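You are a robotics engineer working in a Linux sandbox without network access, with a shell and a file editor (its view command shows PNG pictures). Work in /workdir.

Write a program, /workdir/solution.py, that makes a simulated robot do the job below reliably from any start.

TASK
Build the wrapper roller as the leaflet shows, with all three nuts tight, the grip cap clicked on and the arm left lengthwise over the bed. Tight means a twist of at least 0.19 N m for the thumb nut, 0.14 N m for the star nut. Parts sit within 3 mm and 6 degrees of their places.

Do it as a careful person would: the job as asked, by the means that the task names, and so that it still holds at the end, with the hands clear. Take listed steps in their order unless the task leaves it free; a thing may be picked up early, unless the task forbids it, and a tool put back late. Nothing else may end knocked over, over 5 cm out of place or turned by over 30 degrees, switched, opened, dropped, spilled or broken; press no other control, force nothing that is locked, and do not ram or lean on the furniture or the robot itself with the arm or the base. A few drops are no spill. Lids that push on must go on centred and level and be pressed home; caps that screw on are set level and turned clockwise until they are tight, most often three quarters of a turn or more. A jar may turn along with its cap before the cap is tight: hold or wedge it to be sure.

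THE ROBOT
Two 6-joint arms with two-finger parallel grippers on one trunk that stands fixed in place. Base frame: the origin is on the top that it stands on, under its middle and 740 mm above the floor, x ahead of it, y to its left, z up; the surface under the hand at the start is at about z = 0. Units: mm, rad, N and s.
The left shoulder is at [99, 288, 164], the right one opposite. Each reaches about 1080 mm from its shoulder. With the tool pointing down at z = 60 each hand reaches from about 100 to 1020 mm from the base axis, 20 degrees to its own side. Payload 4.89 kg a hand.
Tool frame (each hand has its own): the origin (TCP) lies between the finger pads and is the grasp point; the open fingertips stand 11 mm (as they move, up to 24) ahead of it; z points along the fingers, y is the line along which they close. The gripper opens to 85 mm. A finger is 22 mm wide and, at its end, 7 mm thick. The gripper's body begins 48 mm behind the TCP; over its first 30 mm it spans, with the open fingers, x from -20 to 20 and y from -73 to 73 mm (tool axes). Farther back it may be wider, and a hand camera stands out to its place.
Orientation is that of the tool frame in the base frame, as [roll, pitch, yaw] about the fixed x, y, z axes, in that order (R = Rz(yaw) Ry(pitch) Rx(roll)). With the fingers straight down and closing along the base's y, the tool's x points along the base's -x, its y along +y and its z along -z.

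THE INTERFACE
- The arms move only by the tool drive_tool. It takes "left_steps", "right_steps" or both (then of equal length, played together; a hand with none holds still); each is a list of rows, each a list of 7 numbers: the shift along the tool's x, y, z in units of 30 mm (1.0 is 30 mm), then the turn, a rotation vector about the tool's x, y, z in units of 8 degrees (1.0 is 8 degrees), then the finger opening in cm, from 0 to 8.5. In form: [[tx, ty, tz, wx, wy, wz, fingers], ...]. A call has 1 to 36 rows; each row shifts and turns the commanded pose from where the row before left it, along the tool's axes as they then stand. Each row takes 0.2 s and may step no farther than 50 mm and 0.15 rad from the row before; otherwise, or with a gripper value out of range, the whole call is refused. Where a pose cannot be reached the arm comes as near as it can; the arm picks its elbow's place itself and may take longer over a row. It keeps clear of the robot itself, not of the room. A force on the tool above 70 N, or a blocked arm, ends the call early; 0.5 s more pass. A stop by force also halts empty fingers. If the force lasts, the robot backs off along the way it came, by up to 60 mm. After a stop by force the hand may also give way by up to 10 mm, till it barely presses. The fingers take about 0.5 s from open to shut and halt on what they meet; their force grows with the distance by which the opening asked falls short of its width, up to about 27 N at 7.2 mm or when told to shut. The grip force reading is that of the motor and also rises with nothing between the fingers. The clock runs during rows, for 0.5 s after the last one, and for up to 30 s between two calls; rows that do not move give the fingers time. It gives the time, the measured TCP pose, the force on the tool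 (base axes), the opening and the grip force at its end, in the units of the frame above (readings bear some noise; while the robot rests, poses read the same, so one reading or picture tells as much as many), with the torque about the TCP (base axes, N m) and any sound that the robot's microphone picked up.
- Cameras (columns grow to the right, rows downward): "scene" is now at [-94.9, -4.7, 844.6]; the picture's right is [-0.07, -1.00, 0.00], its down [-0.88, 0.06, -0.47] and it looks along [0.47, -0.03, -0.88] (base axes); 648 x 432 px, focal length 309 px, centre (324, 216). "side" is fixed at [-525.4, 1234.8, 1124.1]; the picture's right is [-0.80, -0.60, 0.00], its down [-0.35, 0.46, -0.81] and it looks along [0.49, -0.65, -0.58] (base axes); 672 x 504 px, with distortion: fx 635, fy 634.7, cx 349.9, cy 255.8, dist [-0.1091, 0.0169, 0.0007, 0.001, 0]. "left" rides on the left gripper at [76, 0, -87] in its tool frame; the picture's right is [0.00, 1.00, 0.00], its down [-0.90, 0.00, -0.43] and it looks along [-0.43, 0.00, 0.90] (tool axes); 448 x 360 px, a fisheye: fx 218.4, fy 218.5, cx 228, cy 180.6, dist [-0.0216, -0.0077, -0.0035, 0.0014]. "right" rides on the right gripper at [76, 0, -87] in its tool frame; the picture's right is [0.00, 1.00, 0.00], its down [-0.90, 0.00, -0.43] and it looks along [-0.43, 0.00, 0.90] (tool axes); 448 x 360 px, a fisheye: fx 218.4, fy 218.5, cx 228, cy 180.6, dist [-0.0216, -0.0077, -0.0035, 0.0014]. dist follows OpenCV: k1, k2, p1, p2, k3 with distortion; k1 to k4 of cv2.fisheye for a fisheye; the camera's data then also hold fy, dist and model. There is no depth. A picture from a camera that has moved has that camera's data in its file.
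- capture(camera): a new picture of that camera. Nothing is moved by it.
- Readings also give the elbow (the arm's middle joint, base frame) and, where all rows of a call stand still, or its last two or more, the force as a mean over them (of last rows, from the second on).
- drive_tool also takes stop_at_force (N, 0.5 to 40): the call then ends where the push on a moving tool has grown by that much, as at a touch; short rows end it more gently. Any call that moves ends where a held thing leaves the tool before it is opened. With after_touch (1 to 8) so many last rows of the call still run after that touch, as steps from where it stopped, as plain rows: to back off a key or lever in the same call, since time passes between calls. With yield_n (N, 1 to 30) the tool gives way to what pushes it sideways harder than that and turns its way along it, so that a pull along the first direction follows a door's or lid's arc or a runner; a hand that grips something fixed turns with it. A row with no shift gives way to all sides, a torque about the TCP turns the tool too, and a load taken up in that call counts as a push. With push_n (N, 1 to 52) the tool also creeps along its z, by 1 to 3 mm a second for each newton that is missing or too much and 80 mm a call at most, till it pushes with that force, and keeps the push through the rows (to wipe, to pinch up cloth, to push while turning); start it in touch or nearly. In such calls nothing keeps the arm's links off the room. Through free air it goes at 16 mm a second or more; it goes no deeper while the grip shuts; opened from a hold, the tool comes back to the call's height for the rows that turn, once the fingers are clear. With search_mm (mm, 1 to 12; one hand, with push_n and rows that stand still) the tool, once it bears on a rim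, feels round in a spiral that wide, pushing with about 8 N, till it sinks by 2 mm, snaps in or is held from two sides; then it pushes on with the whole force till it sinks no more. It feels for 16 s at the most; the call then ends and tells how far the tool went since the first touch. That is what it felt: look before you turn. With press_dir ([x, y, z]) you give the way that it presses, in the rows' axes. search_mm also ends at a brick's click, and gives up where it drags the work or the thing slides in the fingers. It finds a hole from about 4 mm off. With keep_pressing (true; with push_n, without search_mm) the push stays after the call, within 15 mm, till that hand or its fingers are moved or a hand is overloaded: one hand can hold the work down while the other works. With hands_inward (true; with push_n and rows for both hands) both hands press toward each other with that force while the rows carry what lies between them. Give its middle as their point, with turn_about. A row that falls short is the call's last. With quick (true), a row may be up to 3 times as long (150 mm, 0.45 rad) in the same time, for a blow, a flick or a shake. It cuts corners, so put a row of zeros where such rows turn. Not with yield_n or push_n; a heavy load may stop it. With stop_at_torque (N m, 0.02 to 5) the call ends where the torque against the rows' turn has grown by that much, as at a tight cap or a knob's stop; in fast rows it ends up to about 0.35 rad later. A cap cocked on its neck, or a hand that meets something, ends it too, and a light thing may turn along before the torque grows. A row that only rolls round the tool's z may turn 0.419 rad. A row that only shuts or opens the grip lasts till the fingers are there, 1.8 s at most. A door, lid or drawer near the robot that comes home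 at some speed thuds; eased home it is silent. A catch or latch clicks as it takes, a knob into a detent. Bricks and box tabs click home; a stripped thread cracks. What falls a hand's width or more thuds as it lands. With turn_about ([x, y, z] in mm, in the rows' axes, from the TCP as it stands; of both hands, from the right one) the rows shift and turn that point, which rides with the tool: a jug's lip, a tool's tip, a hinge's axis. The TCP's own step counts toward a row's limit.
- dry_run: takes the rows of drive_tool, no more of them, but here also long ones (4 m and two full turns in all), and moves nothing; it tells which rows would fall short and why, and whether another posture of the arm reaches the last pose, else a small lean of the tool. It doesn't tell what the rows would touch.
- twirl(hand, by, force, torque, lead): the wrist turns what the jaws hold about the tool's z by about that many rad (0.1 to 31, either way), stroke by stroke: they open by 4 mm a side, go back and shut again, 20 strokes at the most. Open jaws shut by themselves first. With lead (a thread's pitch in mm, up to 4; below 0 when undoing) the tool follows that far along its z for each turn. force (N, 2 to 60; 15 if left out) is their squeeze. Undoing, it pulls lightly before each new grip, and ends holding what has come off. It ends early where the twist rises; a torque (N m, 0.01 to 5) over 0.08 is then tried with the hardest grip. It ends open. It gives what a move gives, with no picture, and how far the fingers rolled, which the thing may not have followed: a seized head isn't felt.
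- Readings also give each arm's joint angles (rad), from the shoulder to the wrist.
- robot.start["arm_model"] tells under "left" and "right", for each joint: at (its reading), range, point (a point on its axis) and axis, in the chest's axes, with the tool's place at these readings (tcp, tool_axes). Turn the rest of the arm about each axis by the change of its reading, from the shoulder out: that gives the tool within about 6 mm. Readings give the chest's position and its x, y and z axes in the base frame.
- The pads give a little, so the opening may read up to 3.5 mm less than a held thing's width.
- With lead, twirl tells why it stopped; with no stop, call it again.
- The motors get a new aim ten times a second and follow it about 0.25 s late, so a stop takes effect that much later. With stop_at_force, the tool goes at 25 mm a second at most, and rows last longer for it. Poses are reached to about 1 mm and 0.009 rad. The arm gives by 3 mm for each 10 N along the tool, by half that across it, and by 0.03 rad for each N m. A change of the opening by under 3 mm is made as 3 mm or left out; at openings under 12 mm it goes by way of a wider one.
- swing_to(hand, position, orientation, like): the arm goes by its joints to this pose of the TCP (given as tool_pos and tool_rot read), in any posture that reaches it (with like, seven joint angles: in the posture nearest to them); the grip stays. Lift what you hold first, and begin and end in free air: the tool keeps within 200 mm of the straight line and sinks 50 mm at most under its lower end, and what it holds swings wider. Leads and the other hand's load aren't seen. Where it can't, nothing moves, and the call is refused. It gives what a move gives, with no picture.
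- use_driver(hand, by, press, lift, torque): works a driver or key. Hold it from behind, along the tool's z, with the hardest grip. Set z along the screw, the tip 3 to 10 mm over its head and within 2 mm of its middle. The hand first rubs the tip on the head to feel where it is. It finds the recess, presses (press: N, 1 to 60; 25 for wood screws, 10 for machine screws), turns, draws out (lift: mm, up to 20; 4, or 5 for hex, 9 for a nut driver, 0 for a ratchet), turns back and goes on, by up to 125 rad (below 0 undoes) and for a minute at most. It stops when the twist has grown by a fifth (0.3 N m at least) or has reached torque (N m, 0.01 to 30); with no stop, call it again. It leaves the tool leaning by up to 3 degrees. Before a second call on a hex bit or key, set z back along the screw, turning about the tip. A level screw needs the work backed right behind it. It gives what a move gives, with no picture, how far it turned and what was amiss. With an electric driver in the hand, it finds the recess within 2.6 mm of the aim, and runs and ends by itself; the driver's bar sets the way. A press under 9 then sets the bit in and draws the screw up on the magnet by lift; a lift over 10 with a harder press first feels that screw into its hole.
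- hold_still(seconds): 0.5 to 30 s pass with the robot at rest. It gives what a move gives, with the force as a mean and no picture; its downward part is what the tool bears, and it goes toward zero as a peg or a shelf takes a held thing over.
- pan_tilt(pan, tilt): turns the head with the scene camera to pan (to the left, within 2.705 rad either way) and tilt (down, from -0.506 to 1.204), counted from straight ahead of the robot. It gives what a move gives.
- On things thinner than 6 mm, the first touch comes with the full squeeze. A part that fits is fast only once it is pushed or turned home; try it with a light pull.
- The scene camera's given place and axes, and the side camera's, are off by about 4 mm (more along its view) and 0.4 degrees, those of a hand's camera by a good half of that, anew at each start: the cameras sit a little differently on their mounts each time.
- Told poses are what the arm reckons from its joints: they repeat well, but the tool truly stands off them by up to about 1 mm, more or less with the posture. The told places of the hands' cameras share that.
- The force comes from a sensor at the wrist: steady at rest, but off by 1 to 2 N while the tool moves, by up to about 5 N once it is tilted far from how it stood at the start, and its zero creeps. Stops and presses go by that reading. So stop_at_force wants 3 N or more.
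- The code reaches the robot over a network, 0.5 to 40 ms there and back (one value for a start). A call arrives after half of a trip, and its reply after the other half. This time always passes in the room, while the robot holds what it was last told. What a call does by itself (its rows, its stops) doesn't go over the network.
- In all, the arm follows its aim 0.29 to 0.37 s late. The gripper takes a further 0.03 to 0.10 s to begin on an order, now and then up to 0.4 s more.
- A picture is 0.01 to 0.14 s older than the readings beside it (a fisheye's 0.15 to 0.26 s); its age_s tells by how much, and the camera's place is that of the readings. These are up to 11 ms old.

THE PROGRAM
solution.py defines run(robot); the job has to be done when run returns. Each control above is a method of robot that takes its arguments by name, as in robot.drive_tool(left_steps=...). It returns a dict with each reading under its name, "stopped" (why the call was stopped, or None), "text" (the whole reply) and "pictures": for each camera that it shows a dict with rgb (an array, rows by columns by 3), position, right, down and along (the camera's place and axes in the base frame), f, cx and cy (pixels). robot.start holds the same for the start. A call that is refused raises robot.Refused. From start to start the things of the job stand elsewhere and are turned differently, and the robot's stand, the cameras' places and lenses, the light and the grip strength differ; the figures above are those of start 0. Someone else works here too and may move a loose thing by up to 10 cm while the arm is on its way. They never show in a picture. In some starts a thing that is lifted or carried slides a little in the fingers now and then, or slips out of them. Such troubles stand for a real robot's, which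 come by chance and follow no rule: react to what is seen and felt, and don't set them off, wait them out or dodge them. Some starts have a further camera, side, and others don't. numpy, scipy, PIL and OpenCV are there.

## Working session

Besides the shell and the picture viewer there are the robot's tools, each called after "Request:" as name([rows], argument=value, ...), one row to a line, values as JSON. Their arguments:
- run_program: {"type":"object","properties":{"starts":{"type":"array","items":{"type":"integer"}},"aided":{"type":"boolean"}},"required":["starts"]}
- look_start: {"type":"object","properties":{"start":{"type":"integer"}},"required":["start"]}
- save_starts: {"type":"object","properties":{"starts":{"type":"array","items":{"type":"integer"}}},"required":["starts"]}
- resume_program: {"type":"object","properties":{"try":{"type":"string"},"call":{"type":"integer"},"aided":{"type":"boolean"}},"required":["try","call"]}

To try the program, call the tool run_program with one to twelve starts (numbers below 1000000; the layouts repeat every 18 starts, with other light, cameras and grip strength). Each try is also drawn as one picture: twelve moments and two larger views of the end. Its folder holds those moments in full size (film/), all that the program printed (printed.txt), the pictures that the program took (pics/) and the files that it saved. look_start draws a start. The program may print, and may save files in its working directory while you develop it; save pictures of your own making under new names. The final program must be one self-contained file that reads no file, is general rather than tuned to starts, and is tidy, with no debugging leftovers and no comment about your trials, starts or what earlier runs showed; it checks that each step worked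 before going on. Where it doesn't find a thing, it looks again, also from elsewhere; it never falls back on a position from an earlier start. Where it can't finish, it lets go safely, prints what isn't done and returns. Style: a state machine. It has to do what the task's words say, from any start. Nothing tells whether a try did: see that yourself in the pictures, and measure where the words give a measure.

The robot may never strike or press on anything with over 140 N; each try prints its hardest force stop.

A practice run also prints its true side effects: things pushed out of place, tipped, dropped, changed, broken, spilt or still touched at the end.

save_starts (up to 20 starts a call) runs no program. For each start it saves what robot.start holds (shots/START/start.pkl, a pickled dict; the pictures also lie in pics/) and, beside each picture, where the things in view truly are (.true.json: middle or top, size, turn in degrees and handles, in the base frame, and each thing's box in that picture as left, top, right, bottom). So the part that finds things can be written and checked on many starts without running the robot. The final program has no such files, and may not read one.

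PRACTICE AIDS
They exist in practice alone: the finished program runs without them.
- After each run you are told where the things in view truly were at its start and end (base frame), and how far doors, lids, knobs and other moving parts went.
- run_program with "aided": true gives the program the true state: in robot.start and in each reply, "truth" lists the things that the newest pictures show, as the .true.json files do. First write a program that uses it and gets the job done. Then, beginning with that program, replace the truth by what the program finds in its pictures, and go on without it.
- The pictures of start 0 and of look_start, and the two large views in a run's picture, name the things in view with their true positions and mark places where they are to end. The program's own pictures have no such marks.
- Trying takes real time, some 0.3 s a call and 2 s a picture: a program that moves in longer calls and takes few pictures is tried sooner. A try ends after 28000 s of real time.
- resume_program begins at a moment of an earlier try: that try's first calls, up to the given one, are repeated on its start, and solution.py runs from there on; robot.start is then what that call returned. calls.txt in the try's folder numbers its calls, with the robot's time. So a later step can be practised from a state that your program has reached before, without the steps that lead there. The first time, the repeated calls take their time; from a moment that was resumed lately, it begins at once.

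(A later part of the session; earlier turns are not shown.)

View /workdir/runs/042_start127/film.png

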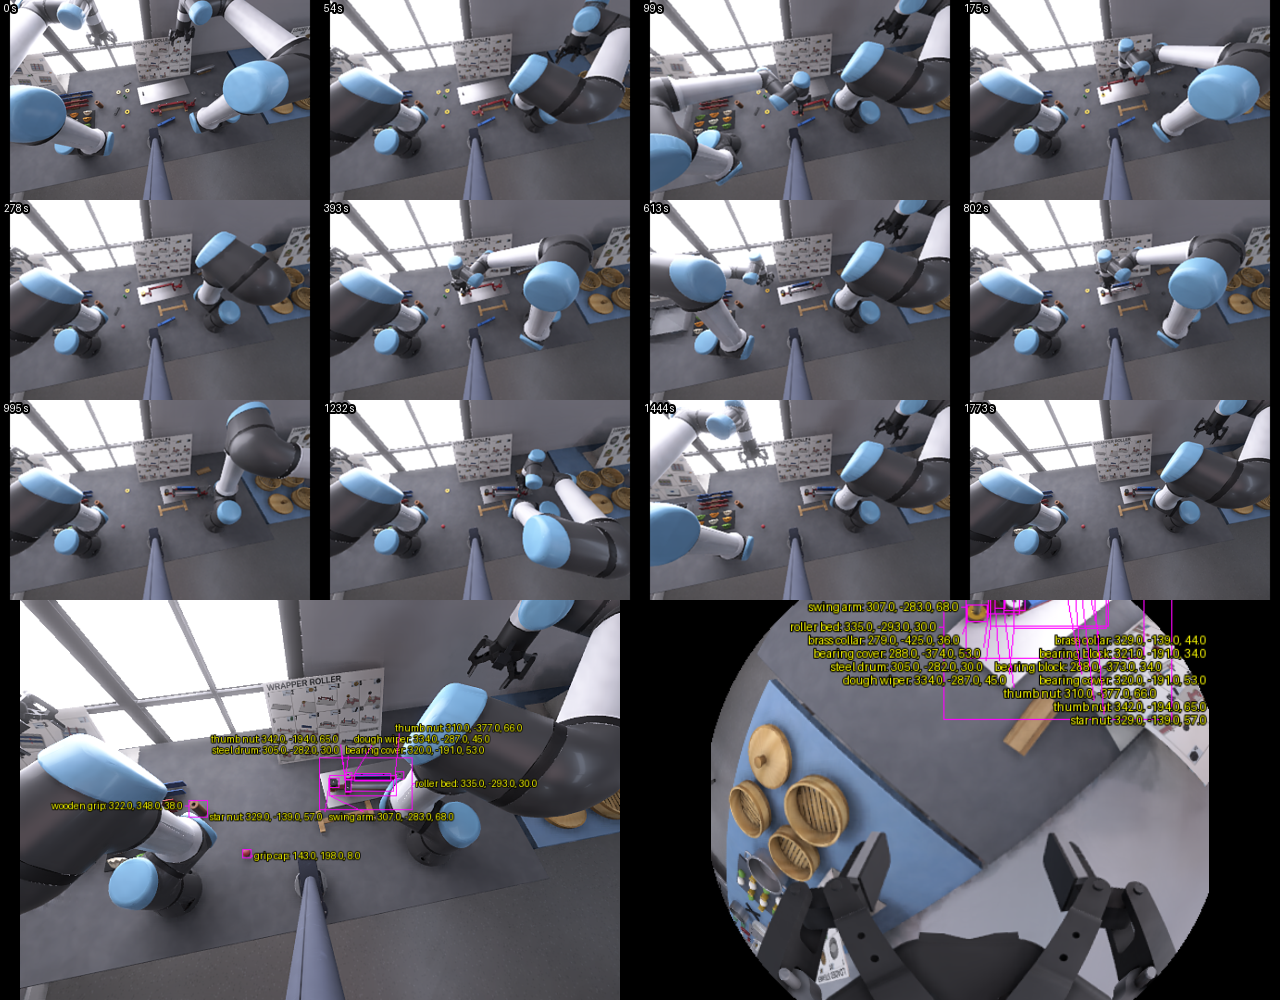

